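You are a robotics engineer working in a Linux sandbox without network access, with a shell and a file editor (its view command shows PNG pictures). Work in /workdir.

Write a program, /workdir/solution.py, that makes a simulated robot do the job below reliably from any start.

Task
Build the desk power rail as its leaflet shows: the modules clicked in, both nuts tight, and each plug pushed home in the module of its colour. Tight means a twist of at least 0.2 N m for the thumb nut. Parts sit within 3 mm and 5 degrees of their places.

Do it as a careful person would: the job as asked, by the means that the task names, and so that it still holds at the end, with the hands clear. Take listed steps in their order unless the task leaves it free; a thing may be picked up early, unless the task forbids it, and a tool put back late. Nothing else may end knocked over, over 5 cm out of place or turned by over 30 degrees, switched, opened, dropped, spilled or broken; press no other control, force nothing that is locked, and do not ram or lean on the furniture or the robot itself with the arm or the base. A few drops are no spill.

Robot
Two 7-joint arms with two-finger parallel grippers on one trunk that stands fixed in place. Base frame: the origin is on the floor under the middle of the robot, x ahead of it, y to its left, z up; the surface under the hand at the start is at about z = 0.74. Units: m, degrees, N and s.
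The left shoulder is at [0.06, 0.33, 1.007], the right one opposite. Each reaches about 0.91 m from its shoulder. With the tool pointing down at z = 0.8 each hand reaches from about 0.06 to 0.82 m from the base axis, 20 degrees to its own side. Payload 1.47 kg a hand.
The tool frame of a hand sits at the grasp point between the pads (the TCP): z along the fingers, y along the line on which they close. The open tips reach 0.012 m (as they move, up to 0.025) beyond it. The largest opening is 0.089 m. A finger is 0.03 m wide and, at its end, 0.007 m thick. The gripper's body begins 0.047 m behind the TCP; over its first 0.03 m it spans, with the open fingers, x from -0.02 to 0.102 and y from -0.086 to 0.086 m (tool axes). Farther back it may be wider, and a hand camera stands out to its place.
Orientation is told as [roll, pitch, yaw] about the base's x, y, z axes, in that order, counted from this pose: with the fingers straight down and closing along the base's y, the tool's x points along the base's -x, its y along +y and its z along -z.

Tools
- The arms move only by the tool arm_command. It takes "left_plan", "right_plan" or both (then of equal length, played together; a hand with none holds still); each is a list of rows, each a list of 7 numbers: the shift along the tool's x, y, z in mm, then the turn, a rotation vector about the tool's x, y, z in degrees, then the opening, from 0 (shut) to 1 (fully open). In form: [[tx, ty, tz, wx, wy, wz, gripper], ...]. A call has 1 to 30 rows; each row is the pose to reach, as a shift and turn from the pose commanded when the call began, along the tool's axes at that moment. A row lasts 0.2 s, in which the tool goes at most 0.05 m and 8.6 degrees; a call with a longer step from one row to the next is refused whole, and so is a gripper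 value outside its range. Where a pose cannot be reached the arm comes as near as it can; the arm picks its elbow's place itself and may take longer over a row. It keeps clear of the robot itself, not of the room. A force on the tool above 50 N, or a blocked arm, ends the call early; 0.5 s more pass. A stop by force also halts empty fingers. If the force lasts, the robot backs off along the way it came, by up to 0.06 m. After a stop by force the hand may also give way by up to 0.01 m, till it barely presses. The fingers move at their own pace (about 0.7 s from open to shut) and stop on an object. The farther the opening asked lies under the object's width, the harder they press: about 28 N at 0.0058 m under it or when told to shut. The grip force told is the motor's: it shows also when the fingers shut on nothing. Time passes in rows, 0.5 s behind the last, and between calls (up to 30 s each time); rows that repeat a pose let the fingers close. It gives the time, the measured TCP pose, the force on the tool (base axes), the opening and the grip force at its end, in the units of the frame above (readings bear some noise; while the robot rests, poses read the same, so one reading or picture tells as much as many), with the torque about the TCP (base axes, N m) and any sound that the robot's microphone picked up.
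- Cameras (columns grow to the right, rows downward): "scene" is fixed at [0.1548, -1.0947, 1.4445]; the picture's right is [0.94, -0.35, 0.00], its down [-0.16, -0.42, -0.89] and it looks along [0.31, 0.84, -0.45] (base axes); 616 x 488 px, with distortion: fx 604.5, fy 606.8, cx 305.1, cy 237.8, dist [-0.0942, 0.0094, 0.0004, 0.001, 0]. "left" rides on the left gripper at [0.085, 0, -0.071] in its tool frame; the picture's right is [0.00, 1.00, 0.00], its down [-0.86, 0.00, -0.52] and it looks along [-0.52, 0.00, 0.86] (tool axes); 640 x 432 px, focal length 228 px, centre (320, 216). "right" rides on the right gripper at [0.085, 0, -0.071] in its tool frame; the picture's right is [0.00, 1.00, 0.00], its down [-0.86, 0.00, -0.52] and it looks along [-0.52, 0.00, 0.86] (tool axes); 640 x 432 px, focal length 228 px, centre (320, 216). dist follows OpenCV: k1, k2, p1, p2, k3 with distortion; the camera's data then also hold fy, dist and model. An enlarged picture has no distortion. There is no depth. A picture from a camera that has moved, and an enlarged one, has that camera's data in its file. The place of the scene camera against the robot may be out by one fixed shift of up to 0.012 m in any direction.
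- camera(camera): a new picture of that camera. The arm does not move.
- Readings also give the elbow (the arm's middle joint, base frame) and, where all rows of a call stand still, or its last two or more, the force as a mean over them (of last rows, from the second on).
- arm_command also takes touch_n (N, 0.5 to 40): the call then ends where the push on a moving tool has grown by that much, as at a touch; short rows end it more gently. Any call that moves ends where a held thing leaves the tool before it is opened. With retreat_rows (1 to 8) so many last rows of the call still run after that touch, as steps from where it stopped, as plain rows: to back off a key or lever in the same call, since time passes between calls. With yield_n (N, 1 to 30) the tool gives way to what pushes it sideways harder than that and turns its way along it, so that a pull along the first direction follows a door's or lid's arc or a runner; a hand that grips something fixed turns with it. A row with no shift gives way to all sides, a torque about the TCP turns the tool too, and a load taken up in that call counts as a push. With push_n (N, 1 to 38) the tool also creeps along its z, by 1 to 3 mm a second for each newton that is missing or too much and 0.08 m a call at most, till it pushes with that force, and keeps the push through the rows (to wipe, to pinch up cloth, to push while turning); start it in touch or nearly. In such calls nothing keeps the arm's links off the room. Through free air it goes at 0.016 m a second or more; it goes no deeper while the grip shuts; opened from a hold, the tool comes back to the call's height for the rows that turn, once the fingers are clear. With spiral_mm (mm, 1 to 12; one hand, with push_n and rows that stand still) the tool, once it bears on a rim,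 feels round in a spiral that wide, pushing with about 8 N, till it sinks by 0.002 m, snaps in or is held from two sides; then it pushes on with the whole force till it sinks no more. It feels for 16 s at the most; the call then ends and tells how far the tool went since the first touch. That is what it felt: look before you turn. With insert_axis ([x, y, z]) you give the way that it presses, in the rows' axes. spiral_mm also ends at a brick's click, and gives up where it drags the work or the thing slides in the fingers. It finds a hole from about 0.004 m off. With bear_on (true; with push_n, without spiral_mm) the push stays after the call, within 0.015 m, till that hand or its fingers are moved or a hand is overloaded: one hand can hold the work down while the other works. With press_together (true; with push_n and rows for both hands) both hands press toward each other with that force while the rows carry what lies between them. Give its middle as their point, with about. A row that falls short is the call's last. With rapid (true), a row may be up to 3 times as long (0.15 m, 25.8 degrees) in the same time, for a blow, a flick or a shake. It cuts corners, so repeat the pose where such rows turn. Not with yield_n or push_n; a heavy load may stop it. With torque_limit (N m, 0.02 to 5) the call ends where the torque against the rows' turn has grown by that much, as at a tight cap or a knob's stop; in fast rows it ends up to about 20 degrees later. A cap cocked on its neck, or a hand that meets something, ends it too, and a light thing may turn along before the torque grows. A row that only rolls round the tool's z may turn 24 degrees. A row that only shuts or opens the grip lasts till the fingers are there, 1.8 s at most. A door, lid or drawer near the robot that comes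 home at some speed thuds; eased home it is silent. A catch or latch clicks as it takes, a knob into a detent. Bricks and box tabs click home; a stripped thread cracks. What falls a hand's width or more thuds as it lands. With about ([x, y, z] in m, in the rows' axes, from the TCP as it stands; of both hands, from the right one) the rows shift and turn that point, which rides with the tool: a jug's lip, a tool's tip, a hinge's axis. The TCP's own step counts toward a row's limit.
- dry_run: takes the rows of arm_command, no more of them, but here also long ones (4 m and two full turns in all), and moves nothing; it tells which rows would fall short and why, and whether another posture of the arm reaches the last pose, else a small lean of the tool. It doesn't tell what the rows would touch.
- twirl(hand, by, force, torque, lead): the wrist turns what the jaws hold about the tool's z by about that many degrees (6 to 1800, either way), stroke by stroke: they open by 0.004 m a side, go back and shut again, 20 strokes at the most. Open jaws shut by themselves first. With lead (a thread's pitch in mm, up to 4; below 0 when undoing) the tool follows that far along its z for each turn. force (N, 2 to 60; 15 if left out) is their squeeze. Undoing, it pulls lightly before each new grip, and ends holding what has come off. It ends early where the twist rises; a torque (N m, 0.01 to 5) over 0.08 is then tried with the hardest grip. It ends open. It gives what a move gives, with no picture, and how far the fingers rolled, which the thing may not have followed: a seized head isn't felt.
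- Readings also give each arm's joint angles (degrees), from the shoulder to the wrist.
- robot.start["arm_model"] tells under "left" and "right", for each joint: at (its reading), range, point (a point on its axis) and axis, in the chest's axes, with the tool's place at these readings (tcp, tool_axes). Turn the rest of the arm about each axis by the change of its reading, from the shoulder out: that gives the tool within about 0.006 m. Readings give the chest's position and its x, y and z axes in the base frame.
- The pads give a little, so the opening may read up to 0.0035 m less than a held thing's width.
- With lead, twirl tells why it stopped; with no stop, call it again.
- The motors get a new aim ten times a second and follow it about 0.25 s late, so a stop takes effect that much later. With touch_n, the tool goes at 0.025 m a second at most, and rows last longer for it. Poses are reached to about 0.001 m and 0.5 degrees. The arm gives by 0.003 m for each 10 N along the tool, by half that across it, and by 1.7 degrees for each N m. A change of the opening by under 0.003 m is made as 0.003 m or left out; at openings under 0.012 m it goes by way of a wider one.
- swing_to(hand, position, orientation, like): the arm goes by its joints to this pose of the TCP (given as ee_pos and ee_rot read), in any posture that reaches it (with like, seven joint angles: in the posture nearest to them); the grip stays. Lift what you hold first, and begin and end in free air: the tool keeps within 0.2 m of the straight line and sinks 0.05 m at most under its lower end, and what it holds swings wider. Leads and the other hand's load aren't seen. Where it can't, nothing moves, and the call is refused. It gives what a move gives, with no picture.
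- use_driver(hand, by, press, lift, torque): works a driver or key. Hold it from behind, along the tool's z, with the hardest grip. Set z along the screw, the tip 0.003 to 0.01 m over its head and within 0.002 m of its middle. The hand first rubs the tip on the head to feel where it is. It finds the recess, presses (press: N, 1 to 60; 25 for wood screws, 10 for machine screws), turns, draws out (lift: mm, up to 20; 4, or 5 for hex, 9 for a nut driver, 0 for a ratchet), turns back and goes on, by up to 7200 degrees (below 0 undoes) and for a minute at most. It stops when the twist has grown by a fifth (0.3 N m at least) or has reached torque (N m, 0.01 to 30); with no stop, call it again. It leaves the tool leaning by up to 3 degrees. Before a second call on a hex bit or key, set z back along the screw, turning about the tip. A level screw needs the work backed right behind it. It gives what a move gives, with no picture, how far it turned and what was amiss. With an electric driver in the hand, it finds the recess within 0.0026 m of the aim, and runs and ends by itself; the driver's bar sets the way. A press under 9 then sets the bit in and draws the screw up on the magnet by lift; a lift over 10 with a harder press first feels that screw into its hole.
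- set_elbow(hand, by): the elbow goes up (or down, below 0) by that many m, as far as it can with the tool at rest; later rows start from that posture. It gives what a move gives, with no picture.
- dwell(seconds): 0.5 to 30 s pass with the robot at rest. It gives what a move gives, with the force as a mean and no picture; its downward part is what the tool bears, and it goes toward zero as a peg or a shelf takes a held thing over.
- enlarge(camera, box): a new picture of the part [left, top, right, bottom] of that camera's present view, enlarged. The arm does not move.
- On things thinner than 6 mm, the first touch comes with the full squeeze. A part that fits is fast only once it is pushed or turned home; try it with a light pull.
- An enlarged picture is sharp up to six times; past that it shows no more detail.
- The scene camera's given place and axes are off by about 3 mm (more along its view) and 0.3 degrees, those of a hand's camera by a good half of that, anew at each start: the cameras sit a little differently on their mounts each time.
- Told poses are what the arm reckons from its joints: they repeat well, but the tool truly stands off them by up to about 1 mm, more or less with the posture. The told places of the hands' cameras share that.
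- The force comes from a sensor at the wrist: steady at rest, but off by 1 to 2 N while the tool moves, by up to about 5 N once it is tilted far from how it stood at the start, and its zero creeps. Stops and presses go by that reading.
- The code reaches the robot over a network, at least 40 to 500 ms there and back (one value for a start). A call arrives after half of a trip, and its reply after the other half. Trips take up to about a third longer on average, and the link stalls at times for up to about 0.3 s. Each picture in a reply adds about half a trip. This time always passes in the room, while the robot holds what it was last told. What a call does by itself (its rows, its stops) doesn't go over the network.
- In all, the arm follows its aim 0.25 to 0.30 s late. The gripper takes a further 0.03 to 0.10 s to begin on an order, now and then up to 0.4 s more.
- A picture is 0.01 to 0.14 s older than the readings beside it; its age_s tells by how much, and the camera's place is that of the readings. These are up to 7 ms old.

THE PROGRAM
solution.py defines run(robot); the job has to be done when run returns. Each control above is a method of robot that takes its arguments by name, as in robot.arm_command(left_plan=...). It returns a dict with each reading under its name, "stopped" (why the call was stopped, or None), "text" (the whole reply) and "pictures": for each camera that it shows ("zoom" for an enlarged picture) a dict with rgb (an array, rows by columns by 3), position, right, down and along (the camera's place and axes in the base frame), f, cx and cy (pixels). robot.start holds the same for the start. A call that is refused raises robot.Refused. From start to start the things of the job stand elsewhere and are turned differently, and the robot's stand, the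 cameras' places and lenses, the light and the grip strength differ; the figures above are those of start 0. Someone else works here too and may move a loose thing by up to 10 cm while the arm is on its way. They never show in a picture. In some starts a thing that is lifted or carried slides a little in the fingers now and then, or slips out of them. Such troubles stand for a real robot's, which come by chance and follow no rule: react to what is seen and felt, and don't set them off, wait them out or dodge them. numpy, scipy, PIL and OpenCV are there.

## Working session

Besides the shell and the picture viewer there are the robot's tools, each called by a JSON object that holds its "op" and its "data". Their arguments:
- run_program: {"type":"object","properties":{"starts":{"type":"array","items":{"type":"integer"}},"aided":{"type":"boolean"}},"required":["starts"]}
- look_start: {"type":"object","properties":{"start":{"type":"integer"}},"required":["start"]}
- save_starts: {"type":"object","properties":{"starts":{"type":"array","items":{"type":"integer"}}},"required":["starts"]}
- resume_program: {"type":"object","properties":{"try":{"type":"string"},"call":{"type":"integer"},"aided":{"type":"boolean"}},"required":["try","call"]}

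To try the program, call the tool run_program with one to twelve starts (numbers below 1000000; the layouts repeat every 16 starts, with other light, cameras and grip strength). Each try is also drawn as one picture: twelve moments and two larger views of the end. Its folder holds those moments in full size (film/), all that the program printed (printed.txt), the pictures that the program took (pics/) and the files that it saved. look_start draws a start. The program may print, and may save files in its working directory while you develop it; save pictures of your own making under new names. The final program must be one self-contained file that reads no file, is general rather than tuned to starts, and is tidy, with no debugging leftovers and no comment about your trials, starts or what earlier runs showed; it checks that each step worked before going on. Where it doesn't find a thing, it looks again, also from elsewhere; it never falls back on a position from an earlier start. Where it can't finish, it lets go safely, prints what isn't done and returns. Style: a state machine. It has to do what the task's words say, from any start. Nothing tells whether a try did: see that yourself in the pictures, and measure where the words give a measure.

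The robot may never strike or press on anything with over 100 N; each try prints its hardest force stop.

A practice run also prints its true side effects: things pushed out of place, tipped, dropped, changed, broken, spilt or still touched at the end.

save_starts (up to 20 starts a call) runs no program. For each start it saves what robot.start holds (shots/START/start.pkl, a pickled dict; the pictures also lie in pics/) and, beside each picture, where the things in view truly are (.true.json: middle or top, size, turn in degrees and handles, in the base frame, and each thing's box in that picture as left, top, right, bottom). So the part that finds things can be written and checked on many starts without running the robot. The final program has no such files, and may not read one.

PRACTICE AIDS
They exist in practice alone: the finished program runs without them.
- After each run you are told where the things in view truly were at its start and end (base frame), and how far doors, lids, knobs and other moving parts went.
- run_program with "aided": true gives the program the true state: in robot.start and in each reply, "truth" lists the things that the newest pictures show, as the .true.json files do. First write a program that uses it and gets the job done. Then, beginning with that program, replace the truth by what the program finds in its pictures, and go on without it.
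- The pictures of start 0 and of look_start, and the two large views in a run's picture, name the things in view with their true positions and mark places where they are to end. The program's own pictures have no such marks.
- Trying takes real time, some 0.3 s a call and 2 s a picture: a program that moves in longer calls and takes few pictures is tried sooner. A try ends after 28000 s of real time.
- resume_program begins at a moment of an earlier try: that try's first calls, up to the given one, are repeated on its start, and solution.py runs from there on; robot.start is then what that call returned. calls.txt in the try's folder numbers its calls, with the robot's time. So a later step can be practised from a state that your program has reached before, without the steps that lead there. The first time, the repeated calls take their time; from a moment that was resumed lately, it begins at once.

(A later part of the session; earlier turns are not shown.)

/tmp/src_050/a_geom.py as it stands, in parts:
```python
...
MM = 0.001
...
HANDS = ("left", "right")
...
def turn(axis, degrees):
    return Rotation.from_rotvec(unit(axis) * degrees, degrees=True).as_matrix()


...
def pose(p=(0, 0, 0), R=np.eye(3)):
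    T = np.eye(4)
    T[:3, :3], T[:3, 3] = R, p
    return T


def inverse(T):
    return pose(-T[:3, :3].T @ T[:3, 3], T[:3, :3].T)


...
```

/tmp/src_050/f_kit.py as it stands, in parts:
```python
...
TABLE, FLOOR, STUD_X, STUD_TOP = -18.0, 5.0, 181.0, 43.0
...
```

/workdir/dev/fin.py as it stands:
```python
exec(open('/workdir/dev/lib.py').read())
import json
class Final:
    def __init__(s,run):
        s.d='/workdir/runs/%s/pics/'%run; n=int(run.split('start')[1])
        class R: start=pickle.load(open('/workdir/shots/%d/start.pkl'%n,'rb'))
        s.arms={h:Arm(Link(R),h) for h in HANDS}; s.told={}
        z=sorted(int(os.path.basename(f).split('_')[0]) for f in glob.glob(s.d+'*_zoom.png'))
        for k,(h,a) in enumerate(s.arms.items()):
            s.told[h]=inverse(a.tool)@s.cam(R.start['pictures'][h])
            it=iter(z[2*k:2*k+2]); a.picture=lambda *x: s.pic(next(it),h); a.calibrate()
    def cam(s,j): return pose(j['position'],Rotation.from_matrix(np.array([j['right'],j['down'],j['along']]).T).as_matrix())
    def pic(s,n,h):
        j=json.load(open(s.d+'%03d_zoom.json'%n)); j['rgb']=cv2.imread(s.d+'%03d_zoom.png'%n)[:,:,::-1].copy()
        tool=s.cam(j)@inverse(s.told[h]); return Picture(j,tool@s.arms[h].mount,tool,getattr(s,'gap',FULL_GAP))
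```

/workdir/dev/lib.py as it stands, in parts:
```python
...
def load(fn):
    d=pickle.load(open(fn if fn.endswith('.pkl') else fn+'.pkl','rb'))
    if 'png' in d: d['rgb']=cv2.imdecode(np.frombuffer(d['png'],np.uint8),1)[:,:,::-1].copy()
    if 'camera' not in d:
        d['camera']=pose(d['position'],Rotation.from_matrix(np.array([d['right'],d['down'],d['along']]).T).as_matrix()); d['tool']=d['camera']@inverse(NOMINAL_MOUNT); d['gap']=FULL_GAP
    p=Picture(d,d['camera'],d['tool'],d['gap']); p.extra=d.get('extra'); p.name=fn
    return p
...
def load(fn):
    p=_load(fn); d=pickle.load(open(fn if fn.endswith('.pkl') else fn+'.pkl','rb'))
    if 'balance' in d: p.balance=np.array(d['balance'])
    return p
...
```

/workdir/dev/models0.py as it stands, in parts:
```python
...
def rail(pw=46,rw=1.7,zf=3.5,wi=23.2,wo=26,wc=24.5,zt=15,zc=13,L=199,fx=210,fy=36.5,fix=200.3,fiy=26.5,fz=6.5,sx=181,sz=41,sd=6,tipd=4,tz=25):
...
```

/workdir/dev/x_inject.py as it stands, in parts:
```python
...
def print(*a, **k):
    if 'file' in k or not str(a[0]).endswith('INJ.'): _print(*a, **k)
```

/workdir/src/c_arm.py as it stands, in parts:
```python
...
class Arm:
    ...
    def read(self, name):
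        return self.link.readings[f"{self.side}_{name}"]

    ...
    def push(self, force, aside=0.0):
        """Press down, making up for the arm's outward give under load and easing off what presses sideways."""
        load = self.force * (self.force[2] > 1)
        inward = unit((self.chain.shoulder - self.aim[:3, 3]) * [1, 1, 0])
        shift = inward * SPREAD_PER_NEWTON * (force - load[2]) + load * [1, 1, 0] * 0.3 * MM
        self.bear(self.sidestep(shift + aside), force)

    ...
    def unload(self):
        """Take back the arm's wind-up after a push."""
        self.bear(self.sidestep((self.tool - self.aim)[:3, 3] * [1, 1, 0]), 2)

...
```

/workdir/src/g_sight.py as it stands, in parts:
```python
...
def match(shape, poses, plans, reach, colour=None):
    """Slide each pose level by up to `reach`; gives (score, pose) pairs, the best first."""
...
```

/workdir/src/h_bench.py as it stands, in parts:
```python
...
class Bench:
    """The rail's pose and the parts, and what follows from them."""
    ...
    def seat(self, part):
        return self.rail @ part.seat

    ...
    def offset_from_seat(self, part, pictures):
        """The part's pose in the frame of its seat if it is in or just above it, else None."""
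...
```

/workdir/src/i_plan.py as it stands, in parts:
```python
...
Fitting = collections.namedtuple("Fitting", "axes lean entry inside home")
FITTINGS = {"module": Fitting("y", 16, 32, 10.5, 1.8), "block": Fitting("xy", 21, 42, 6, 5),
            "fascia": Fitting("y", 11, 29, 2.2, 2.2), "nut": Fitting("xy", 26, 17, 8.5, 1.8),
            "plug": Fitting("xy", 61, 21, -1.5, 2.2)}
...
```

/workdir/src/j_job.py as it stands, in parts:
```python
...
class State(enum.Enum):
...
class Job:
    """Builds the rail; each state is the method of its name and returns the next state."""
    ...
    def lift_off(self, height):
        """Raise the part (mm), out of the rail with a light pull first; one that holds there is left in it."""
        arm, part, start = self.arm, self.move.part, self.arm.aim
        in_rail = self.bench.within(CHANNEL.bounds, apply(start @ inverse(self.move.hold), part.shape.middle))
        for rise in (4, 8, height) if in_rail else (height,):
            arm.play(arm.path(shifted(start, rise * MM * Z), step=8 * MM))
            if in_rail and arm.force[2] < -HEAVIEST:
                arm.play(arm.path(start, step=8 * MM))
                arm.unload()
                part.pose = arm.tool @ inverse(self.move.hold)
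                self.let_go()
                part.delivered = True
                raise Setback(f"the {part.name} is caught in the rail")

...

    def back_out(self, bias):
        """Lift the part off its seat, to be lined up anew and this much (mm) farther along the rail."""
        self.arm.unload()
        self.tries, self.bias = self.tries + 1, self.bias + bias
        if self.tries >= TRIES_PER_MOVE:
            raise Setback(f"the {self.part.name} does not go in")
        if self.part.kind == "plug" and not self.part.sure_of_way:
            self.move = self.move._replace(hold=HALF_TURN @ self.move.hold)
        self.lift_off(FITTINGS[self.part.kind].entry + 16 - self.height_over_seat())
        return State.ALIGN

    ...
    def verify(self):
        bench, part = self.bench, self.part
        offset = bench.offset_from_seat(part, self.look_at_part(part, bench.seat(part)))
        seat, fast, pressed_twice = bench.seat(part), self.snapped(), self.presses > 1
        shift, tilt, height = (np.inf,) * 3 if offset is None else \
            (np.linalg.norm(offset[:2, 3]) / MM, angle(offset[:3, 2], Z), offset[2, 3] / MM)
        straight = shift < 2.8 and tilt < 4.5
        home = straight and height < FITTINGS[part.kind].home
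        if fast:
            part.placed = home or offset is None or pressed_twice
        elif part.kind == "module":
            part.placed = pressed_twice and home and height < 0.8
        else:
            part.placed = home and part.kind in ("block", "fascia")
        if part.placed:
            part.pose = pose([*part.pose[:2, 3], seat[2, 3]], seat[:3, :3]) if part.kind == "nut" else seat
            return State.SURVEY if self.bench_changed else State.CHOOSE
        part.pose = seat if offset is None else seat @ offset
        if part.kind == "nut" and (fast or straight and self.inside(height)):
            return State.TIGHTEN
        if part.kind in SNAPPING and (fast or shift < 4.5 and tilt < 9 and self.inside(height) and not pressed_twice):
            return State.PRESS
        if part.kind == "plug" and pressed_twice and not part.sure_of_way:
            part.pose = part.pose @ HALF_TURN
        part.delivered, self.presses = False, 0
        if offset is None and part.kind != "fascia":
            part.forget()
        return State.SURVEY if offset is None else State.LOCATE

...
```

View /workdir/view/show.png

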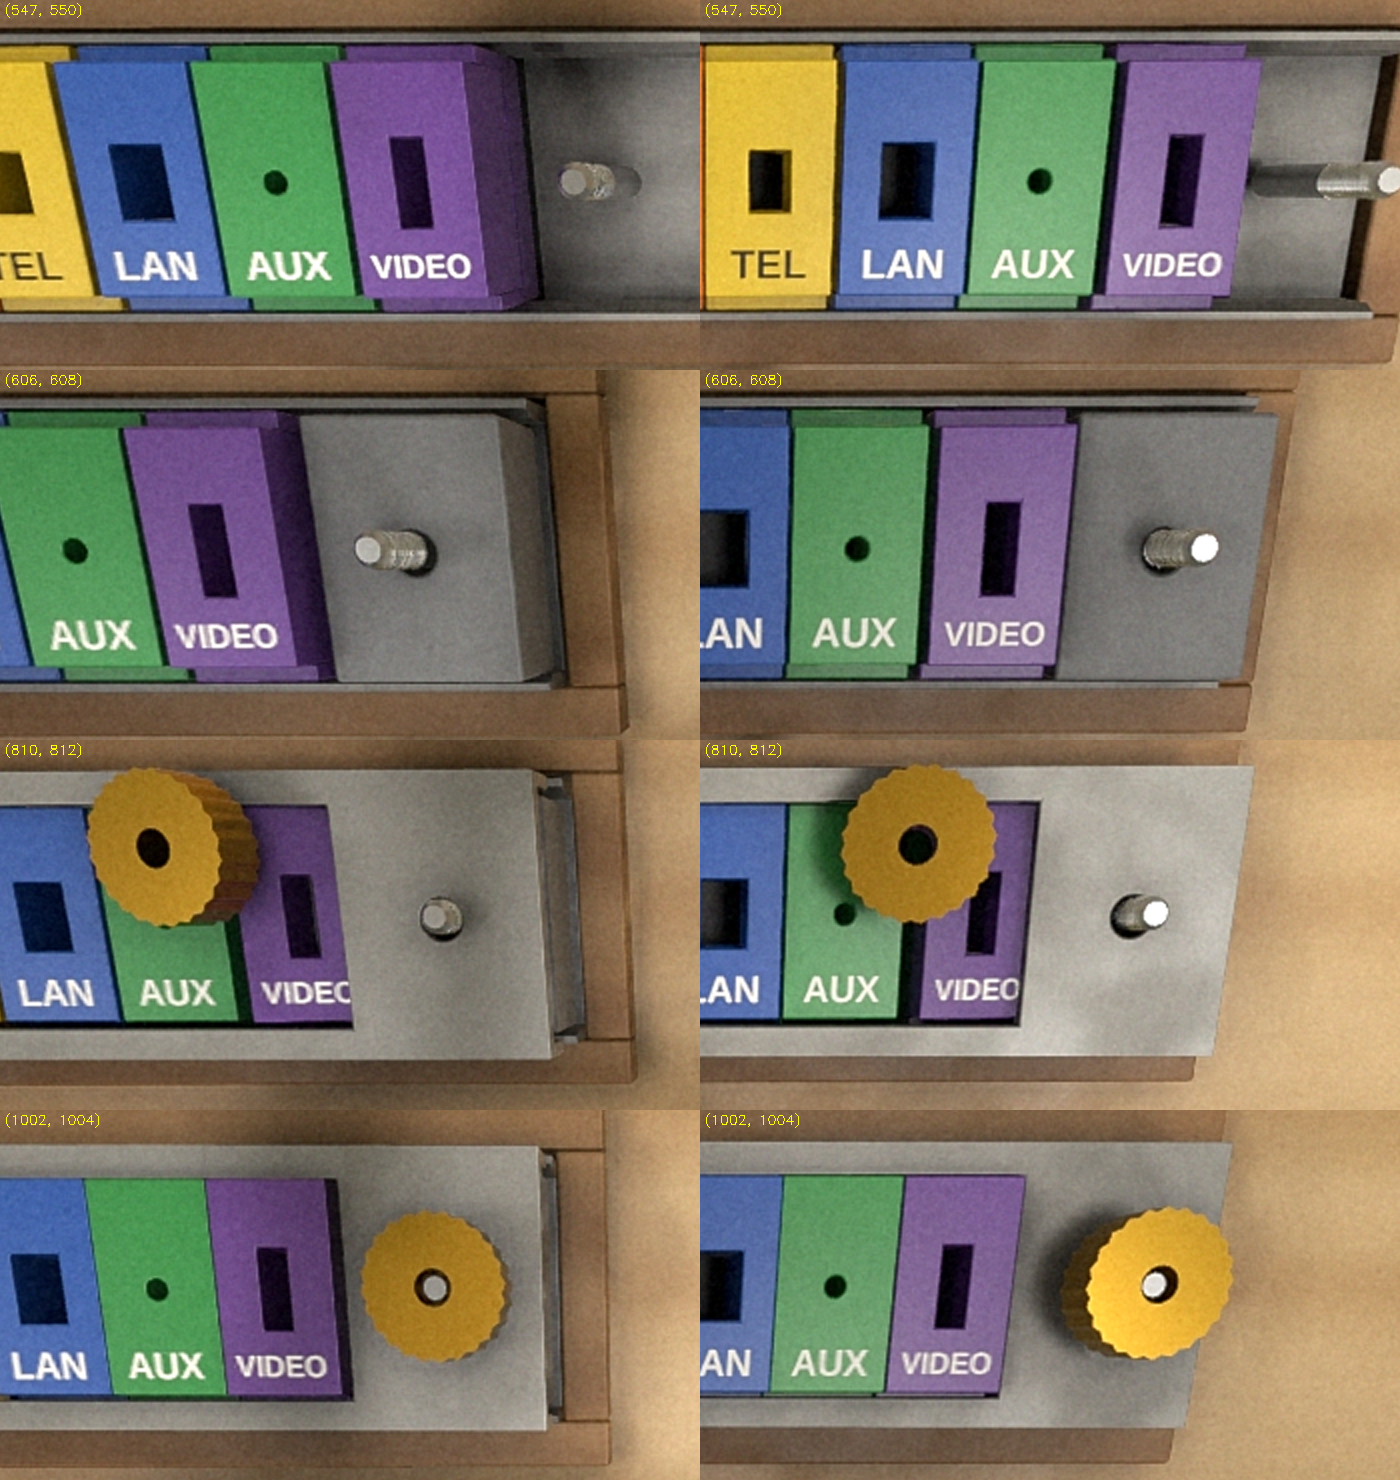

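```bash
cd /workdir && cat > dev/t82.py <<'E'
import glob,re,numpy as np
rows=[]
for f in sorted(glob.glob('runs/0[2-5]*/log.txt')):
    L=open(f).read().split('\n'); cur=None
    for i,l in enumerate(L):
        m=re.match(r'([A-Z_]+) (.*?) +call (\d+)',l)
        if m:
            if cur and cur[0]=='VERIFY' and 'module' in cur[1] and off is not None: rows.append((f[5:-8],cur[1],int(cur[2]),m.group(1),off))
            cur=m.groups(); off=None
        elif l.startswith('  offset_from_seat') and 'None' not in l: off=[float(x) for x in re.findall(r'-?\d+\.?\d*(?:e[-+]\d+)?',l)]
acc=[r for r in rows if r[3] in('CHOOSE','SURVEY')]
o=np.array([r[4] for r in acc]); print(len(rows),len(acc))
print('height',np.histogram(o[:,2],np.arange(-1.05,2.2,0.2))); print('along',np.histogram(o[:,0],np.arange(-2.05,2.6,0.2)))
for r in acc:
    if r[4][2]>0.75 or abs(r[4][0])>1.0: print(r)
print('pressed')
for r in rows:
    if r[3]=='PRESS' and r[0]>'03': print(r)
E
python3 dev/t82.py
```

```text
497 470
height (array([ 1,  0,  1,  8, 25, 57, 83, 92, 67, 44, 47, 27, 13,  3,  0,  0]), array([-1.05, -0.85, -0.65, -0.45, -0.25, -0.05,  0.15,  0.35,  0.55,
        0.75,  0.95,  1.15,  1.35,  1.55,  1.75,  1.95,  2.15]))
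along (array([ 0,  0,  1,  0,  1,  2,  4, 14, 26, 43, 40, 39, 47, 54, 30, 30, 47,
       67, 20,  3,  0,  0,  0]), array([-2.05, -1.85, -1.65, -1.45, -1.25, -1.05, -0.85, -0.65, -0.45,
       -0.25, -0.05,  0.15,  0.35,  0.55,  0.75,  0.95,  1.15,  1.35,
        1.55,  1.75,  1.95,  2.15,  2.35,  2.55]))
('020_start48', 'red socket module', 179, 'CHOOSE', [-0.4, 0.4, 0.9, 1.7, 0.1, -0.1])
('020_start48', 'phone module', 342, 'CHOOSE', [-2.1, -0.0, 0.8, 0.5, 3.4, -0.2])
('020_start50', 'switch module', 60, 'CHOOSE', [0.3, -0.6, 0.9, -0.6, 0.1, -0.1])
('020_start50', 'second white socket module', 118, 'CHOOSE', [1.5, 0.3, 0.7, 1.1, -0.9, -0.3])
('020_start50', 'red socket module', 145, 'CHOOSE', [1.3, 0.3, 0.5, 0.7, -1.8, -0.1])
('020_start50', 'usb module', 250, 'CHOOSE', [1.5, 0.1, 1.5, 0.6, 0.5, -0.3])
('020_start50', 'phone module', 307, 'CHOOSE', [1.4, 0.0, 1.1, 0.7, 0.4, -0.3])
('020_start50', 'video module', 501, 'CHOOSE', [1.3, 0.0, 0.6, 0.5, -3.7, -0.0])
('020_start53', 'switch module', 60, 'CHOOSE', [0.3, 0.4, 1.3, -0.6, 0.2, -0.1])
('020_start53', 'first white socket module', 104, 'CHOOSE', [1.1, -0.2, 0.6, -1.0, -0.7, -0.1])
('020_start53', 'second white socket module', 131, 'CHOOSE', [1.6, -0.1, 1.0, -0.4, -0.8, -0.1])
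('020_start53', 'red socket module', 178, 'CHOOSE', [1.2, 1.1, 0.6, 1.0, -1.2, -0.2])
('020_start53', 'phone module', 359, 'CHOOSE', [1.4, 0.2, 1.2, 0.8, -0.0, -0.3])
('020_start53', 'audio module', 494, 'CHOOSE', [1.1, -0.0, 1.0, 0.5, 0.3, -0.3])
('020_start57', 'switch module', 61, 'CHOOSE', [0.7, 0.6, 1.0, 0.3, -0.1, -0.3])
('020_start57', 'first white socket module', 101, 'CHOOSE', [1.1, -0.6, 0.6, 0.7, -1.1, -0.3])
('020_start57', 'second white socket module', 129, 'CHOOSE', [1.6, -0.5, 0.6, -0.2, -1.3, -0.3])
('020_start57', 'red socket module', 156, 'CHOOSE', [1.5, 0.2, 1.2, 0.4, -0.3, 0.5])
('020_start57', 'blank module', 205, 'CHOOSE', [0.8, 0.2, 0.9, 0.4, 0.5, 0.2])
('020_start57', 'usb module', 291, 'CHOOSE', [1.2, -0.5, 1.0, 0.4, 0.1, -0.6])
('020_start57', 'network module', 414, 'CHOOSE', [1.4, -0.5, 0.5, 1.1, -3.5, -0.7])
('020_start60', 'first white socket module', 91, 'CHOOSE', [1.9, 0.1, 1.1, 0.6, -3.0, -0.0])
('020_start60', 'second white socket module', 152, 'CHOOSE', [1.1, 0.1, 0.7, 0.4, -0.6, -0.1])
('020_start60', 'red socket module', 180, 'CHOOSE', [1.2, 0.1, 0.8, 0.9, -0.5, -0.0])
('020_start60', 'blank module', 244, 'CHOOSE', [1.4, 0.0, 1.1, 0.3, 0.1, -0.1])
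('020_start60', 'usb module', 318, 'CHOOSE', [1.4, 0.2, 1.2, 0.7, -0.1, -0.2])
('020_start60', 'phone module', 391, 'CHOOSE', [1.6, 0.2, 0.6, 0.7, -4.2, 0.3])
('020_start60', 'network module', 442, 'CHOOSE', [1.4, -0.0, 0.9, -0.1, -0.2, 0.0])
('020_start60', 'video module', 540, 'CHOOSE', [1.2, 0.1, 0.7, 0.1, -0.7, -0.1])
('020_start61', 'first white socket module', 90, 'CHOOSE', [1.2, -0.0, 0.2, 0.1, -1.0, -0.1])
('020_start61', 'red socket module', 145, 'CHOOSE', [1.3, 0.2, 0.4, 0.7, -0.3, -0.1])
('020_start61', 'network module', 402, 'CHOOSE', [1.5, 0.4, 0.4, 1.2, -3.8, -0.1])
('021_start128', 'switch module', 161, 'CHOOSE', [0.7, -0.8, 0.8, -0.4, 0.0, -0.0])
('021_start128', 'first white socket module', 188, 'CHOOSE', [0.9, 0.2, 0.8, 0.8, -0.3, -0.3])
('021_start128', 'second white socket module', 217, 'CHOOSE', [1.3, 0.1, 0.3, -0.2, -1.2, 0.2])
('021_start128', 'red socket module', 245, 'CHOOSE', [1.2, 0.2, 0.6, 0.5, -0.5, -0.1])
('021_start130', 'switch module', 60, 'CHOOSE', [0.5, -0.2, 0.8, -0.0, -0.0, 0.1])
('021_start130', 'second white socket module', 135, 'CHOOSE', [1.1, 0.1, 0.3, 0.4, -0.9, -0.3])
('021_start130', 'usb module', 270, 'CHOOSE', [1.3, 0.1, 0.8, 0.1, -0.3, -0.2])
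('021_start130', 'phone module', 324, 'CHOOSE', [1.2, 0.1, 0.8, 0.2, -0.0, -0.1])
('021_start130', 'video module', 568, 'CHOOSE', [1.3, 0.3, 0.8, 0.9, -3.2, -0.2])
('021_start178', 'switch module', 62, 'CHOOSE', [1.1, -0.3, 0.9, -0.5, -0.8, 0.1])
('021_start178', 'first white socket module', 90, 'CHOOSE', [1.2, 0.2, 0.7, 0.7, -0.9, -0.1])
('021_start178', 'second white socket module', 118, 'CHOOSE', [1.6, -0.5, 0.5, -0.2, -1.3, -0.1])
('021_start178', 'red socket module', 145, 'CHOOSE', [1.5, 0.1, 0.7, 0.5, -1.0, -0.1])
('021_start178', 'usb module', 253, 'CHOOSE', [1.5, 0.0, 0.5, 0.3, 0.0, 0.0])
('021_start178', 'phone module', 305, 'CHOOSE', [1.4, -0.1, 0.6, 0.1, 0.1, -0.2])
('021_start178', 'network module', 360, 'CHOOSE', [1.0, 0.2, 1.7, -0.0, -0.2, 0.0])
('021_start178', 'audio module', 434, 'CHOOSE', [0.1, -0.2, 1.2, -0.4, 1.3, -0.4])
('021_start178', 'video module', 503, 'CHOOSE', [0.2, 0.0, 1.2, 0.2, -3.2, -0.2])
('021_start53', 'switch module', 60, 'CHOOSE', [0.3, -0.3, 1.0, -0.8, 0.2, -0.7])
('021_start53', 'second white socket module', 131, 'CHOOSE', [1.7, 0.1, 1.3, -1.0, -0.1, -0.2])
('021_start53', 'red socket module', 178, 'CHOOSE', [1.0, 0.4, 0.8, 0.5, -0.3, -0.5])
('021_start53', 'blank module', 241, 'CHOOSE', [0.7, -0.4, 1.0, 0.2, 0.3, 0.0])
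('021_start53', 'usb module', 292, 'CHOOSE', [1.2, 0.1, 1.1, 0.7, -0.2, -0.2])
('021_start53', 'phone module', 339, 'CHOOSE', [1.5, -0.1, 1.3, 0.4, 0.2, -0.4])
('021_start53', 'network module', 393, 'CHOOSE', [0.6, 0.3, 0.8, 0.6, 0.1, -0.6])
('021_start53', 'audio module', 441, 'CHOOSE', [1.1, 0.9, 1.1, 0.6, -0.2, -0.1])
('021_start60', 'second white socket module', 152, 'CHOOSE', [1.5, 0.2, 0.6, 0.7, -0.6, -0.2])
('021_start60', 'blank module', 244, 'CHOOSE', [1.6, 0.1, 1.0, 0.2, 0.1, -0.2])
('021_start60', 'usb module', 355, 'CHOOSE', [1.4, 0.2, 1.0, 0.4, 0.0, -0.2])
('021_start60', 'phone module', 424, 'CHOOSE', [1.6, 0.2, 0.5, 0.9, -3.6, -0.1])
('021_start60', 'network module', 475, 'CHOOSE', [1.4, 0.1, 1.1, 0.1, -0.1, 0.0])
('021_start61', 'first white socket module', 90, 'CHOOSE', [1.4, 0.2, 0.9, 0.8, -0.7, -0.3])
('021_start61', 'second white socket module', 118, 'CHOOSE', [1.2, 0.0, 1.1, 0.4, -0.6, 0.1])
('021_start61', 'red socket module', 145, 'CHOOSE', [1.1, 0.4, 0.2, 1.3, -0.8, -0.0])
('021_start61', 'phone module', 397, 'CHOOSE', [1.3, 0.2, 0.8, 0.0, -0.1, -0.2])
('021_start61', 'network module', 453, 'CHOOSE', [1.5, -0.0, 1.2, 0.6, -0.0, -0.2])
('021_start61', 'video module', 548, 'CHOOSE', [0.2, 0.3, 1.1, 0.7, 0.5, -0.1])
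('023_start200', 'switch module', 62, 'CHOOSE', [0.5, -0.6, 0.8, -0.4, 0.1, -0.1])
('023_start200', 'second white socket module', 119, 'CHOOSE', [1.4, 0.2, 0.8, 0.9, -0.2, -0.1])
('023_start200', 'blank module', 202, 'CHOOSE', [1.5, 0.0, 1.5, 0.3, 0.1, 0.0])
('023_start200', 'usb module', 258, 'CHOOSE', [1.4, 0.1, 0.9, 0.1, -0.1, -0.0])
('023_start200', 'network module', 380, 'CHOOSE', [1.3, 0.0, 1.1, 0.8, -1.5, -0.2])
('023_start200', 'audio module', 436, 'CHOOSE', [1.3, 0.1, 1.5, 0.6, 0.3, -0.1])
('023_start201', 'second white socket module', 121, 'CHOOSE', [1.5, 0.1, 0.9, 0.6, -0.6, -0.2])
('023_start201', 'red socket module', 152, 'CHOOSE', [1.5, 0.3, 1.1, 1.1, -0.1, -0.2])
('023_start201', 'blank module', 242, 'CHOOSE', [1.3, -0.1, 1.1, 0.3, -0.1, -0.3])
('023_start201', 'phone module', 358, 'CHOOSE', [1.3, 0.1, 1.0, 0.3, -0.2, -0.3])
('023_start201', 'network module', 430, 'CHOOSE', [1.4, 0.3, 0.6, 0.7, -3.3, -0.2])
('023_start202', 'switch module', 65, 'CHOOSE', [-0.5, -0.3, 0.9, 0.1, -0.2, 0.1])
('023_start202', 'usb module', 298, 'CHOOSE', [1.3, 0.1, 0.9, -0.0, 0.4, -0.1])
('023_start202', 'audio module', 460, 'CHOOSE', [1.0, -0.5, 1.3, 0.4, 0.4, -0.6])
('023_start203', 'red socket module', 166, 'CHOOSE', [1.4, 0.2, 0.3, 0.2, -1.0, -0.1])
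('023_start203', 'usb module', 280, 'CHOOSE', [1.4, -0.2, 1.2, 0.2, 0.3, -0.2])
('023_start203', 'phone module', 331, 'CHOOSE', [1.6, 0.1, 1.0, 0.3, 0.4, 0.2])
('023_start203', 'network module', 426, 'CHOOSE', [1.3, 0.1, 0.7, 0.7, -3.4, -0.1])
('023_start203', 'video module', 558, 'CHOOSE', [1.1, -0.8, 0.9, -0.0, 0.4, -0.9])
('023_start204', 'switch module', 62, 'CHOOSE', [1.5, -0.7, 1.4, -1.1, -0.6, -0.3])
('023_start204', 'first white socket module', 90, 'CHOOSE', [1.3, 0.2, 1.6, 0.8, -0.7, -0.1])
('023_start204', 'second white socket module', 118, 'CHOOSE', [1.5, 0.1, 1.1, 0.6, -0.0, -0.0])
('023_start204', 'blank module', 232, 'CHOOSE', [1.6, 0.1, 0.4, 0.3, -3.5, -0.0])
('023_start204', 'usb module', 302, 'CHOOSE', [1.1, 0.1, 0.8, 0.6, 0.1, 0.2])
('023_start204', 'phone module', 356, 'CHOOSE', [1.5, 0.2, 1.0, 0.9, -0.2, -0.3])
('023_start204', 'audio module', 462, 'CHOOSE', [-1.1, 0.1, -0.3, 0.3, 0.3, 0.1])
('023_start205', 'switch module', 62, 'CHOOSE', [0.8, -0.6, 1.2, -0.3, 0.0, -0.2])
('023_start205', 'first white socket module', 91, 'CHOOSE', [1.4, 0.2, 0.6, 0.7, -1.1, -0.2])
('023_start205', 'network module', 401, 'CHOOSE', [1.5, -0.1, 1.2, 0.4, -0.1, -0.2])
('023_start206', 'switch module', 158, 'CHOOSE', [0.6, 0.6, 1.3, 0.1, 0.0, -0.2])
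('023_start206', 'first white socket module', 187, 'CHOOSE', [1.6, 0.1, 0.9, 0.7, -2.3, -0.2])
('023_start206', 'second white socket module', 215, 'CHOOSE', [1.5, 0.1, 1.1, 0.5, -0.9, 0.1])
('023_start206', 'red socket module', 243, 'CHOOSE', [1.3, 0.3, 0.6, 1.2, -1.3, 0.0])
('023_start206', 'phone module', 405, 'CHOOSE', [1.5, -0.1, 1.2, 0.6, -0.2, -0.4])
('023_start206', 'network module', 459, 'CHOOSE', [0.9, -0.0, 1.0, 1.0, -0.5, -0.1])
('024_start207', 'second white socket module', 145, 'CHOOSE', [1.7, 0.1, 1.3, 0.6, -0.6, 0.1])
('024_start207', 'red socket module', 174, 'CHOOSE', [1.9, 0.3, 1.1, 1.0, -2.0, -0.2])
('024_start208', 'first white socket module', 91, 'CHOOSE', [1.2, 0.2, 0.3, 0.9, -1.2, 0.0])
('024_start208', 'second white socket module', 120, 'CHOOSE', [1.5, 0.1, 1.1, 0.5, -1.0, 0.0])
('024_start208', 'red socket module', 148, 'CHOOSE', [1.7, 0.2, 1.4, 0.4, 0.3, 0.0])
('024_start208', 'blank module', 237, 'CHOOSE', [0.7, 0.1, 0.9, 0.0, 0.2, 0.0])
('024_start208', 'network module', 425, 'CHOOSE', [1.2, 0.3, 0.8, 1.1, -3.4, -0.2])
('024_start208', 'video module', 535, 'CHOOSE', [-0.5, 0.2, 1.1, 1.0, 3.2, -0.2])
('024_start209', 'network module', 380, 'CHOOSE', [1.1, 0.2, 1.1, 1.0, -0.3, -0.0])
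('024_start210', 'switch module', 61, 'CHOOSE', [1.5, -0.7, 1.2, -0.5, -0.4, -0.1])
('024_start210', 'first white socket module', 90, 'CHOOSE', [1.2, 0.1, 0.9, 1.0, -0.7, -0.2])
('024_start210', 'red socket module', 147, 'CHOOSE', [1.6, 0.2, 1.0, 0.8, -0.6, -0.3])
('024_start210', 'usb module', 256, 'CHOOSE', [1.4, 0.1, 1.4, 0.3, 0.0, -0.1])
('024_start210', 'phone module', 311, 'CHOOSE', [1.4, 0.0, 0.5, 0.7, -0.3, -0.3])
('024_start211', 'switch module', 63, 'CHOOSE', [0.6, -1.1, 1.0, -1.9, 0.2, -0.1])
('024_start211', 'second white socket module', 120, 'CHOOSE', [1.5, 0.2, 0.9, 0.7, -0.6, -0.2])
('024_start211', 'blank module', 206, 'CHOOSE', [0.1, 0.0, 0.9, 0.1, 3.2, 0.1])
('024_start212', 'switch module', 65, 'CHOOSE', [1.5, 0.6, 1.4, 0.3, -0.0, -0.2])
('024_start212', 'first white socket module', 93, 'CHOOSE', [1.4, 0.1, 1.2, 0.5, -0.2, -0.3])
('024_start212', 'second white socket module', 122, 'CHOOSE', [1.4, 0.2, 0.6, 0.4, -0.5, 0.1])
('024_start212', 'blank module', 214, 'CHOOSE', [1.4, 0.1, 0.9, 0.4, 0.2, -0.4])
('024_start212', 'phone module', 317, 'CHOOSE', [1.1, 0.1, 0.6, 0.4, -0.2, -0.0])
('024_start213', 'red socket module', 187, 'CHOOSE', [1.2, 0.2, 0.4, 0.7, -0.4, -0.3])
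('024_start213', 'usb module', 302, 'CHOOSE', [1.1, 0.1, 0.9, 0.2, 0.0, -0.2])
('024_start213', 'phone module', 354, 'CHOOSE', [1.4, 0.1, 1.1, 0.3, 0.3, -0.1])
('024_start213', 'video module', 528, 'CHOOSE', [1.3, 0.2, 0.8, 0.3, -0.1, -0.2])
('028_start228', 'switch module', 61, 'CHOOSE', [0.6, 0.1, 0.9, 0.5, 0.1, -0.2])
('028_start228', 'first white socket module', 89, 'CHOOSE', [1.4, 0.1, 1.0, 0.8, -0.6, 0.1])
('028_start228', 'blank module', 206, 'CHOOSE', [1.2, -0.0, 0.8, 0.1, 0.2, -0.2])
('028_start230', 'second white socket module', 141, 'CHOOSE', [1.2, -0.1, 0.2, 0.5, -0.8, -0.1])
('028_start231', 'first white socket module', 92, 'CHOOSE', [1.5, 0.3, 0.7, 0.8, -2.2, -0.0])
('028_start231', 'second white socket module', 120, 'CHOOSE', [1.5, 0.2, 0.9, 0.7, -1.0, -0.2])
('028_start231', 'red socket module', 149, 'CHOOSE', [1.7, 0.3, 0.4, 0.7, -2.1, 0.0])
('028_start231', 'blank module', 202, 'CHOOSE', [1.3, 0.1, 1.1, 0.3, 0.1, -0.2])
('028_start231', 'phone module', 310, 'CHOOSE', [1.3, -0.0, 0.7, 0.1, 0.0, 0.1])
('033_start235', 'switch module', 61, 'CHOOSE', [1.2, 0.7, 1.2, 1.3, -0.3, 0.0])
('033_start235', 'first white socket module', 144, 'CHOOSE', [1.4, 0.2, 0.7, 0.7, -0.9, -0.1])
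('033_start235', 'second white socket module', 175, 'CHOOSE', [1.4, 0.1, 0.9, 0.5, -0.0, -0.1])
('033_start235', 'usb module', 324, 'CHOOSE', [1.5, 0.1, 1.3, 0.8, 0.3, -0.2])
('033_start235', 'phone module', 376, 'CHOOSE', [1.2, 0.2, 0.5, 0.5, -0.1, -0.1])
('033_start235', 'audio module', 540, 'CHOOSE', [1.1, 0.1, 1.4, 0.2, -0.2, -0.0])
('033_start236', 'switch module', 62, 'CHOOSE', [0.7, 0.6, 1.0, 0.0, -0.0, -0.2])
('033_start236', 'first white socket module', 91, 'CHOOSE', [1.3, 0.3, 0.5, 0.8, -1.2, -0.0])
('033_start236', 'red socket module', 149, 'CHOOSE', [1.6, 0.1, 1.0, 0.6, -0.8, 0.0])
('033_start236', 'usb module', 337, 'CHOOSE', [1.1, 0.0, 0.7, 0.0, -0.2, 0.1])
('033_start236', 'audio module', 497, 'CHOOSE', [-1.6, -0.1, 1.2, 0.4, 4.1, -0.1])
('033_start237', 'second white socket module', 120, 'CHOOSE', [1.5, 0.1, 0.6, 0.2, -1.0, -0.0])
('033_start237', 'red socket module', 149, 'CHOOSE', [1.2, 0.2, 0.4, 0.7, -1.1, -0.1])
('033_start238', 'first white socket module', 137, 'CHOOSE', [1.4, 0.2, 1.1, 0.8, -1.1, -0.2])
('033_start238', 'second white socket module', 165, 'CHOOSE', [1.1, 0.0, 0.6, 0.3, -0.7, -0.1])
('033_start239', 'switch module', 87, 'CHOOSE', [1.3, -0.3, 0.8, -0.4, -1.1, -0.4])
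('033_start239', 'first white socket module', 118, 'CHOOSE', [1.5, 0.2, 1.1, 0.7, -0.2, -0.1])
('033_start239', 'second white socket module', 147, 'CHOOSE', [1.4, 0.0, 0.9, 0.4, -0.4, 0.0])
('033_start239', 'red socket module', 177, 'CHOOSE', [1.2, 0.4, 0.2, 1.2, -1.5, -0.1])
('033_start240', 'red socket module', 151, 'CHOOSE', [1.1, 0.1, 0.7, 0.9, -0.4, -0.3])
('033_start240', 'usb module', 259, 'CHOOSE', [-0.1, 0.0, 0.8, -0.0, 3.9, -0.3])
('033_start240', 'video module', 521, 'CHOOSE', [0.8, -0.1, 1.3, 0.8, 0.7, 0.0])
('033_start241', 'switch module', 61, 'CHOOSE', [0.9, -0.2, 1.2, -0.1, 0.1, -0.2])
('033_start241', 'first white socket module', 90, 'CHOOSE', [0.9, 0.2, 0.8, 0.8, -0.3, -0.2])
('033_start241', 'second white socket module', 118, 'CHOOSE', [1.6, 0.2, 0.9, 0.7, -0.2, -0.2])
('033_start242', 'first white socket module', 173, 'CHOOSE', [1.8, -0.2, 1.0, -0.0, -2.8, -0.3])
('033_start242', 'red socket module', 261, 'CHOOSE', [1.7, 0.2, 1.2, 0.1, -0.6, -0.2])
('033_start242', 'blank module', 317, 'CHOOSE', [1.4, -0.0, 1.0, -0.2, -0.0, -0.2])
('033_start242', 'usb module', 369, 'CHOOSE', [1.5, 0.1, 1.1, 0.5, 0.2, -0.2])
('033_start242', 'phone module', 424, 'CHOOSE', [1.4, 0.2, 1.1, 0.3, -0.1, -0.1])
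('033_start242', 'video module', 609, 'CHOOSE', [0.9, 0.0, 1.1, 0.3, 0.1, -0.1])
('050_start272', 'first white socket module', 160, 'CHOOSE', [1.6, 0.1, 1.4, 0.7, -1.4, -0.2])
('050_start272', 'second white socket module', 191, 'CHOOSE', [1.5, 0.2, 0.6, 0.6, -2.9, -0.3])
('050_start272', 'red socket module', 222, 'CHOOSE', [1.4, 0.1, 1.0, 0.4, -0.2, -0.1])
('050_start272', 'usb module', 364, 'CHOOSE', [1.1, 0.1, 0.6, 0.1, -0.0, -0.2])
('050_start272', 'audio module', 558, 'CHOOSE', [0.1, 0.6, 1.6, 0.9, 0.1, -0.0])
('050_start274', 'switch module', 70, 'CHOOSE', [1.3, -0.5, 1.4, -0.5, -0.0, -0.1])
('050_start274', 'first white socket module', 98, 'CHOOSE', [1.3, 0.1, 0.5, 0.9, -0.7, -0.4])
('050_start274', 'second white socket module', 148, 'CHOOSE', [1.2, 0.2, 0.4, 0.6, -0.5, -0.1])
('050_start274', 'red socket module', 188, 'CHOOSE', [1.0, 0.5, 0.8, 1.8, -1.5, -0.1])
('050_start274', 'usb module', 299, 'CHOOSE', [1.6, 0.1, 1.3, 0.6, 0.0, -0.1])
('050_start274', 'phone module', 389, 'CHOOSE', [2.6, -0.0, -0.2, 0.1, -2.8, -0.2])
('050_start274', 'audio module', 527, 'CHOOSE', [1.1, 0.2, 1.4, 0.6, 0.7, -0.1])
('050_start275', 'second white socket module', 185, 'CHOOSE', [1.4, 0.3, 0.5, 0.8, -1.1, -0.0])
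('050_start275', 'red socket module', 212, 'CHOOSE', [1.2, 0.2, 0.5, -0.0, -0.7, 0.0])
('050_start275', 'blank module', 270, 'CHOOSE', [1.7, 0.1, 1.3, 0.5, -2.1, -0.2])
('050_start275', 'usb module', 327, 'CHOOSE', [1.4, 0.1, 1.2, 0.3, 0.2, -0.2])
('050_start276', 'red socket module', 232, 'CHOOSE', [1.4, 0.2, 0.6, 1.1, -1.2, -0.4])
('050_start276', 'blank module', 293, 'CHOOSE', [1.2, 0.2, 0.7, -0.0, -0.1, 0.1])
('050_start277', 'first white socket module', 120, 'CHOOSE', [1.2, 0.2, 0.0, 0.9, -1.2, 0.1])
('050_start277', 'second white socket module', 172, 'CHOOSE', [1.3, 0.1, 0.3, 0.4, -0.9, -0.1])
('050_start277', 'usb module', 353, 'CHOOSE', [1.5, 0.1, 1.0, 0.3, 0.4, -0.3])
('050_start277', 'phone module', 402, 'CHOOSE', [1.1, 0.1, 0.2, 0.3, -1.0, -0.1])
('050_start277', 'audio module', 502, 'CHOOSE', [1.4, -0.1, 1.4, 0.1, 0.3, -0.4])
('050_start278', 'switch module', 141, 'CHOOSE', [1.5, 0.2, 1.4, 1.9, -0.3, -0.4])
('050_start278', 'second white socket module', 232, 'CHOOSE', [1.5, 0.1, 1.0, 0.9, -0.7, 0.0])
('050_start282', 'second white socket module', 234, 'CHOOSE', [1.5, 0.1, 1.0, 0.5, -1.3, 0.0])
pressed
('033_start240', 'video module', 504, 'PRESS', [-1.1, 0.0, 0.2, 0.0, 6.7, -0.0])
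('033_start242', 'first white socket module', 160, 'PRESS', [2.0, 0.2, 1.9, 1.5, -2.5, -0.2])
('049_start266', 'red socket module', 130, 'PRESS', [1.8, 0.2, 1.5, 0.8, -4.6, -0.3])
('050_start272', 'first white socket module', 147, 'PRESS', [1.7, 0.2, 6.3, 1.3, -0.5, -0.1])
('050_start273', 'blank module', 350, 'PRESS', [0.7, -0.2, 4.5, 0.2, 0.2, 0.4])
('050_start275', 'video module', 535, 'PRESS', [0.5, 0.5, 4.4, 0.5, -1.6, -0.2])
('050_start276', 'network module', 478, 'PRESS', [0.3, -0.1, 4.1, 0.0, 2.4, 0.1])
```

```bash
cd /workdir && sed -e "s/'module' in cur\[1\]/'fascia' in cur[1]/" -e '/^acc=/,$d' dev/t82.py > /tmp/t.py && cat >> /tmp/t.py <<'E'
print(' | '.join('%s %s x%.1f ends %.1f %.1f'%(r[0][9:],r[3][0],r[4][0],r[4][2]+181*np.radians(r[4][4]),r[4][2]-181*np.radians(r[4][4])) for r in rows))
E
python3 /tmp/t.py; sed -n 548,590p runs/051_start286/calls.txt | awk '{printf "%s:%s:%s ", $1,int($2),substr($4,1,3)}'; echo; grep -A9 "^INSERT fascia" runs/033_start235/log.txt | cut -c1-150
```

```text
48 C x0.1 ends -1.4 2.4 | 49 C x-0.0 ends -0.3 -0.9 | 50 C x-1.0 ends 1.1 1.1 | 57 C x0.8 ends 2.8 0.2 | 60 C x-0.2 ends 0.7 0.7 | 128 C x-1.6 ends -0.0 0.6 | 130 L x-0.1 ends 4.9 3.7 | 130 S x0.4 ends 2.7 0.1 | 178 C x0.3 ends -1.2 0.6 | 48 L x-0.5 ends 3.7 4.3 | 48 C x1.2 ends 2.3 -0.3 | 53 C x-0.8 ends 1.2 -0.6 | 60 C x0.4 ends -0.7 1.1 | 61 L x0.3 ends 5.0 6.2 | 200 C x0.1 ends 0.1 0.7 | 201 C x-0.3 ends 1.3 -0.5 | 202 C x0.1 ends -0.6 0.6 | 203 C x1.1 ends -0.9 2.3 | 204 C x-0.0 ends 0.5 0.5 | 205 C x-0.1 ends -0.1 0.5 | 206 C x0.2 ends -0.4 0.2 | 207 C x0.2 ends 1.4 -0.4 | 208 C x0.7 ends -0.7 2.5 | 209 C x-0.1 ends 1.1 -0.7 | 210 C x0.7 ends 0.9 1.5 | 211 C x0.2 ends 1.3 0.1 | 212 C x0.3 ends 1.5 -0.3 | 213 C x0.2 ends 1.1 -0.1 | 228 C x-0.0 ends 0.6 -0.6 | 230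 C x-0.5 ends 0.2 -0.4 | 231 C x0.4 ends -1.0 2.2 | 235 C x-0.5 ends 1.5 0.3 | 236 C x0.0 ends 1.3 0.1 | 237 C x-0.3 ends -0.5 1.3 | 238 C x-0.7 ends 1.8 -0.0 | 239 C x0.7 ends -0.5 0.1 | 240 C x0.4 ends -0.4 1.4 | 241 C x1.0 ends 1.2 0.6 | 242 L x-0.9 ends -0.3 6.7 | 242 L x-0.8 ends -0.3 6.1 | 242 C x0.1 ends -0.3 0.9 | 272 C x-0.7 ends -0.7 0.5 | 273 C x0.0 ends 0.3 -0.3 | 274 C x-1.1 ends 1.0 0.4 | 275 C x-0.3 ends 1.3 0.1 | 276 C x0.7 ends 0.7 0.7 | 277 C x0.6 ends 0.5 0.5 | 278 C x0.1 ends -1.1 1.5 | 282 C x-0.1 ends 1.5 0.9
548:1042:arm 549:1043:arm 550:1045:arm 551:1046:arm 552:1048:arm 553:1052:arm 554:1053:arm 555:1053:enl 556:1055:arm 557:1055:enl 558:1060:arm 559:1063:arm 560:1063:enl 561:1065:arm 562:1065:enl 563:1069:arm 564:1072:arm 565:1072:enl 566:1075:arm 567:1075:enl 568:1083:arm 569:1087:arm 570:1087:cam 571:1088:arm 572:1090:arm 573:1092:arm 574:1093:arm 575:1097:arm 576:1097:cam 577:1098:arm 578:1098:cam 579:1100:arm 580:1102:arm 581:1103:arm 582:1105:arm 583:1106:arm 584:1108:arm 585:1112:arm 586:1113:arm 587:1113:enl 588:1116:arm 589:1116:enl 590:1118:arm 
INSERT fascia  call 688 t1455 real 1838
  height_over_seat 29.2
    #689 t1457 l arm7 {'touch_n': 5} [530.6  64.3 803.7] [-0.2, 0.2, 89.9] F [-0.7, -1.9, 1.2] gap 52.1 J [32, 26, -2, 112, 2, 42, -62] ['stopped in r
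  height_over_seat 1.5
    #690 t1459 l arm5 {'push_n': 2} [530.6  64.3 803.7] [-0.2, 0.2, 89.9] F [-0.7, -1.9, 0.8] gap 52.1 J [32, 26, -2, 112, 2, 42, -62] 
    #691 t1460 l arm1  [530.7  64.3 803.7] [0.2, -0.1, 89.9] F [-0.7, -1.8, 0.7] gap 60.4 J [32, 26, -2, 111, 1, 43, -62] 
    #692 t1462 l arm6  [530.2  64.1 848.7] [0.2, -0.1, 89.9] F [-1.0, -1.9, 0.7] gap 60.4 J [31, 21, -2, 110, 1, 49, -61] 
VERIFY fascia  call 692 t1462 real 1851
    #693 t1466 l arm16  [466.9 145.2 890.1] [0.2, 15.2, -179.9] F [-0.6, -1.8, 0.6] gap 60.4 J [36, -6, -10, 142, -15, 31, 38] 
    #694 t1468 l arm1  [466.5 144.5 890.1] [0.2, 15.2, -179.9] F [-0.9, -1.8, 0.8] gap 88.4 J [36, -6, -10, 142, -15, 31, 38] 
```

```bash
cd /workdir && python3 - <<'E'
def sub(p,old,new):
    s=open(p).read(); assert s.count(old)==1,(p,old); open(p,'w').write(s.replace(old,new))
sub('src/j_job.py','''        else:
            arm.unload()
        part.pose = arm.tool @ inverse(hold)
''','''        elif part.kind == "fascia":
            self.slide_to_and_fro()
        else:
            arm.unload()
        part.pose = arm.tool @ inverse(hold)
''')
sub('src/j_job.py','''    def back_out(self, bias):
''','''    def slide_to_and_fro(self):
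        """Slide the fascia lengthwise under a light push, so that an end that rides on a module drops beside it."""
        for aside in (-2.5, 4):
            self.arm.push(5, aside * MM * self.bench.rail[:3, 0])
        self.arm.unload()

    def back_out(self, bias):
''')
sub('src/j_job.py','''        straight = shift < 2.8 and tilt < 4.5
''','''        if part.kind == "fascia" and offset is not None:
            height += STUD_X * abs(offset[2, 0])
        straight = shift < 2.8 and tilt < 4.5
''')
sub('src/i_plan.py','Fitting("y", 11, 29, 2.2, 2.2)','Fitting("y", 11, 29, 2.2, 3.2)')
E
cat > dev/t83.py <<'E'
exec(open('/workdir/dev/fin.py').read())
F=Final('051_start286'); b=Bench(); b.rail=pose([0.5293,0.0143,0.758],turn(Z,-90))
for p in b.parts[:12]: p.pose=b.seat(p); p.placed=p.delivered=True; p.fast=p.kind=='module'
for ns in ((639,642,645,647),(684,686,689,691)):
    pics=[F.pic(n,h) for n,h in zip(ns,('left','left','right','right'))]
    o=b.offset_from_seat(b.parts[12],pics); print((o[:3,3]/MM).round(1),'higher end',o[2,3]/MM+181*abs(o[2,0]))
s=pickle.load(open('/workdir/runs/050_start272/s0038_SURVEY.pkl','rb'))
s['rail']=b.rail; s['parts']=[{k:v for k,v in vars(p).items() if k not in('shape','looks')} for p in b.parts]
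s['arms']=[dict(mount=F.arms[h].mount) for h in HANDS]; s['arm']=1; s['calls']=557; s['whim']=0; s['job']['setbacks']=0
pickle.dump(s,open('/workdir/runs/051_start286/s0557_SURVEY.pkl','wb'))
E
python3 dev/t83.py && cat > dev/x_fas.py <<'E'

_verify = Job.verify
_N = [0]
def _again(self):
    r = _verify(self); _N[0] += 1
    if _N[0] >= 4: return State.DONE
    self.part.placed = self.part.delivered = False
    return State.LOCATE
Job.verify = _again
_align = Job.align
def _biased(self):
    self.bias = (-0.9, -0.9, 0.9, 0)[_N[0]]
    return _align(self)
Job.align = _biased
E
python3 dev/build.py runs/051_start286/s0557_SURVEY.pkl dev/x_fas.py
```

```text
[0.9 0.4 3. ] higher end 7.017716244545982
[-0.5 -0.6  2.6] higher end 5.989499127331486
resume at call 557 SURVEY
```

{"op": "resume_program", "data": {"try": "051_start286", "call": 557}}

```text
start 286: the program ran to its end; ended at 1570 s after 254 calls; force stops 0; side effects: none; picture: runs/053_start286/film.png
truly, at the start (base frame, m): end block middle [0.693, -0.139, 0.769], turned 151.0 degrees; end block middle [0.698, -0.039, 0.769], turned -46.0 degrees; rail fascia middle [0.625, 0.015, 0.763], turned -90.0 degrees; switch module middle [0.389, 0.307, 0.756], turned 79.0 degrees; white socket module middle [0.469, 0.376, 0.772], turned -55.0 degrees; white socket module middle [0.622, 0.351, 0.772], turned 59.0 degrees; red socket module middle [0.441, 0.177, 0.766], turned -29.0 degrees; blank module middle [0.596, -0.373, 0.769], turned -89.0 degrees; usb module middle [0.62, -0.296, 0.769], turned 132.0 degrees; phone module middle [0.758, -0.312, 0.769], turned -15.0 degrees; network module middle [0.671, -0.321, 0.769], turned -180.0 degrees; audio module middle [0.712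, -0.407, 0.754], turned -51.0 degrees; video module middle [0.464, -0.405, 0.754], turned -79.0 degrees; thumb nut middle [0.684, -0.244, 0.765], turned 54.0 degrees; thumb nut middle [0.563, -0.277, 0.765], turned 149.0 degrees; red charger middle [0.71, 0.315, 0.787], turned -90.0 degrees
truly, at the end (base frame, m): end block middle [0.529, -0.166, 0.774], turned -90.0 degrees; rail fascia middle [0.529, 0.016, 0.788], turned -90.0 degrees; switch module middle [0.529, 0.154, 0.779], turned 90.0 degrees; white socket module middle [0.529, 0.107, 0.777], turned 90.0 degrees; white socket module middle [0.529, 0.061, 0.778], turned 90.0 degrees; red socket module middle [0.529, 0.015, 0.778], turned -90.0 degrees; blank module middle [0.529, -0.02, 0.778], turned 90.0 degrees; usb module middle [0.529, -0.042, 0.777], turned -90.0 degrees; phone module middle [0.529, -0.065, 0.777], turned -90.0 degrees; network module middle [0.529, -0.088, 0.777], turned -90.0 degrees; audio module middle [0.529, -0.111, 0.777], turned -90.0 degrees; video module middle [0.529, -0.136, 0.778], turned -90.0 degrees; thumb nut middle [0.684, -0.244, 0.765], turned 54.0 degrees; thumb nut middle [0.563, -0.277, 0.765], turned 149.0 degrees; red charger middle [0.71, 0.315, 0.787], turned -90.0 degrees; orange usb stick middle [0.71, 0.255, 0.786], turned -90.0 degrees
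Setback with the fascia, could not line the part up over its seat: the part slipped from the fingers.
```

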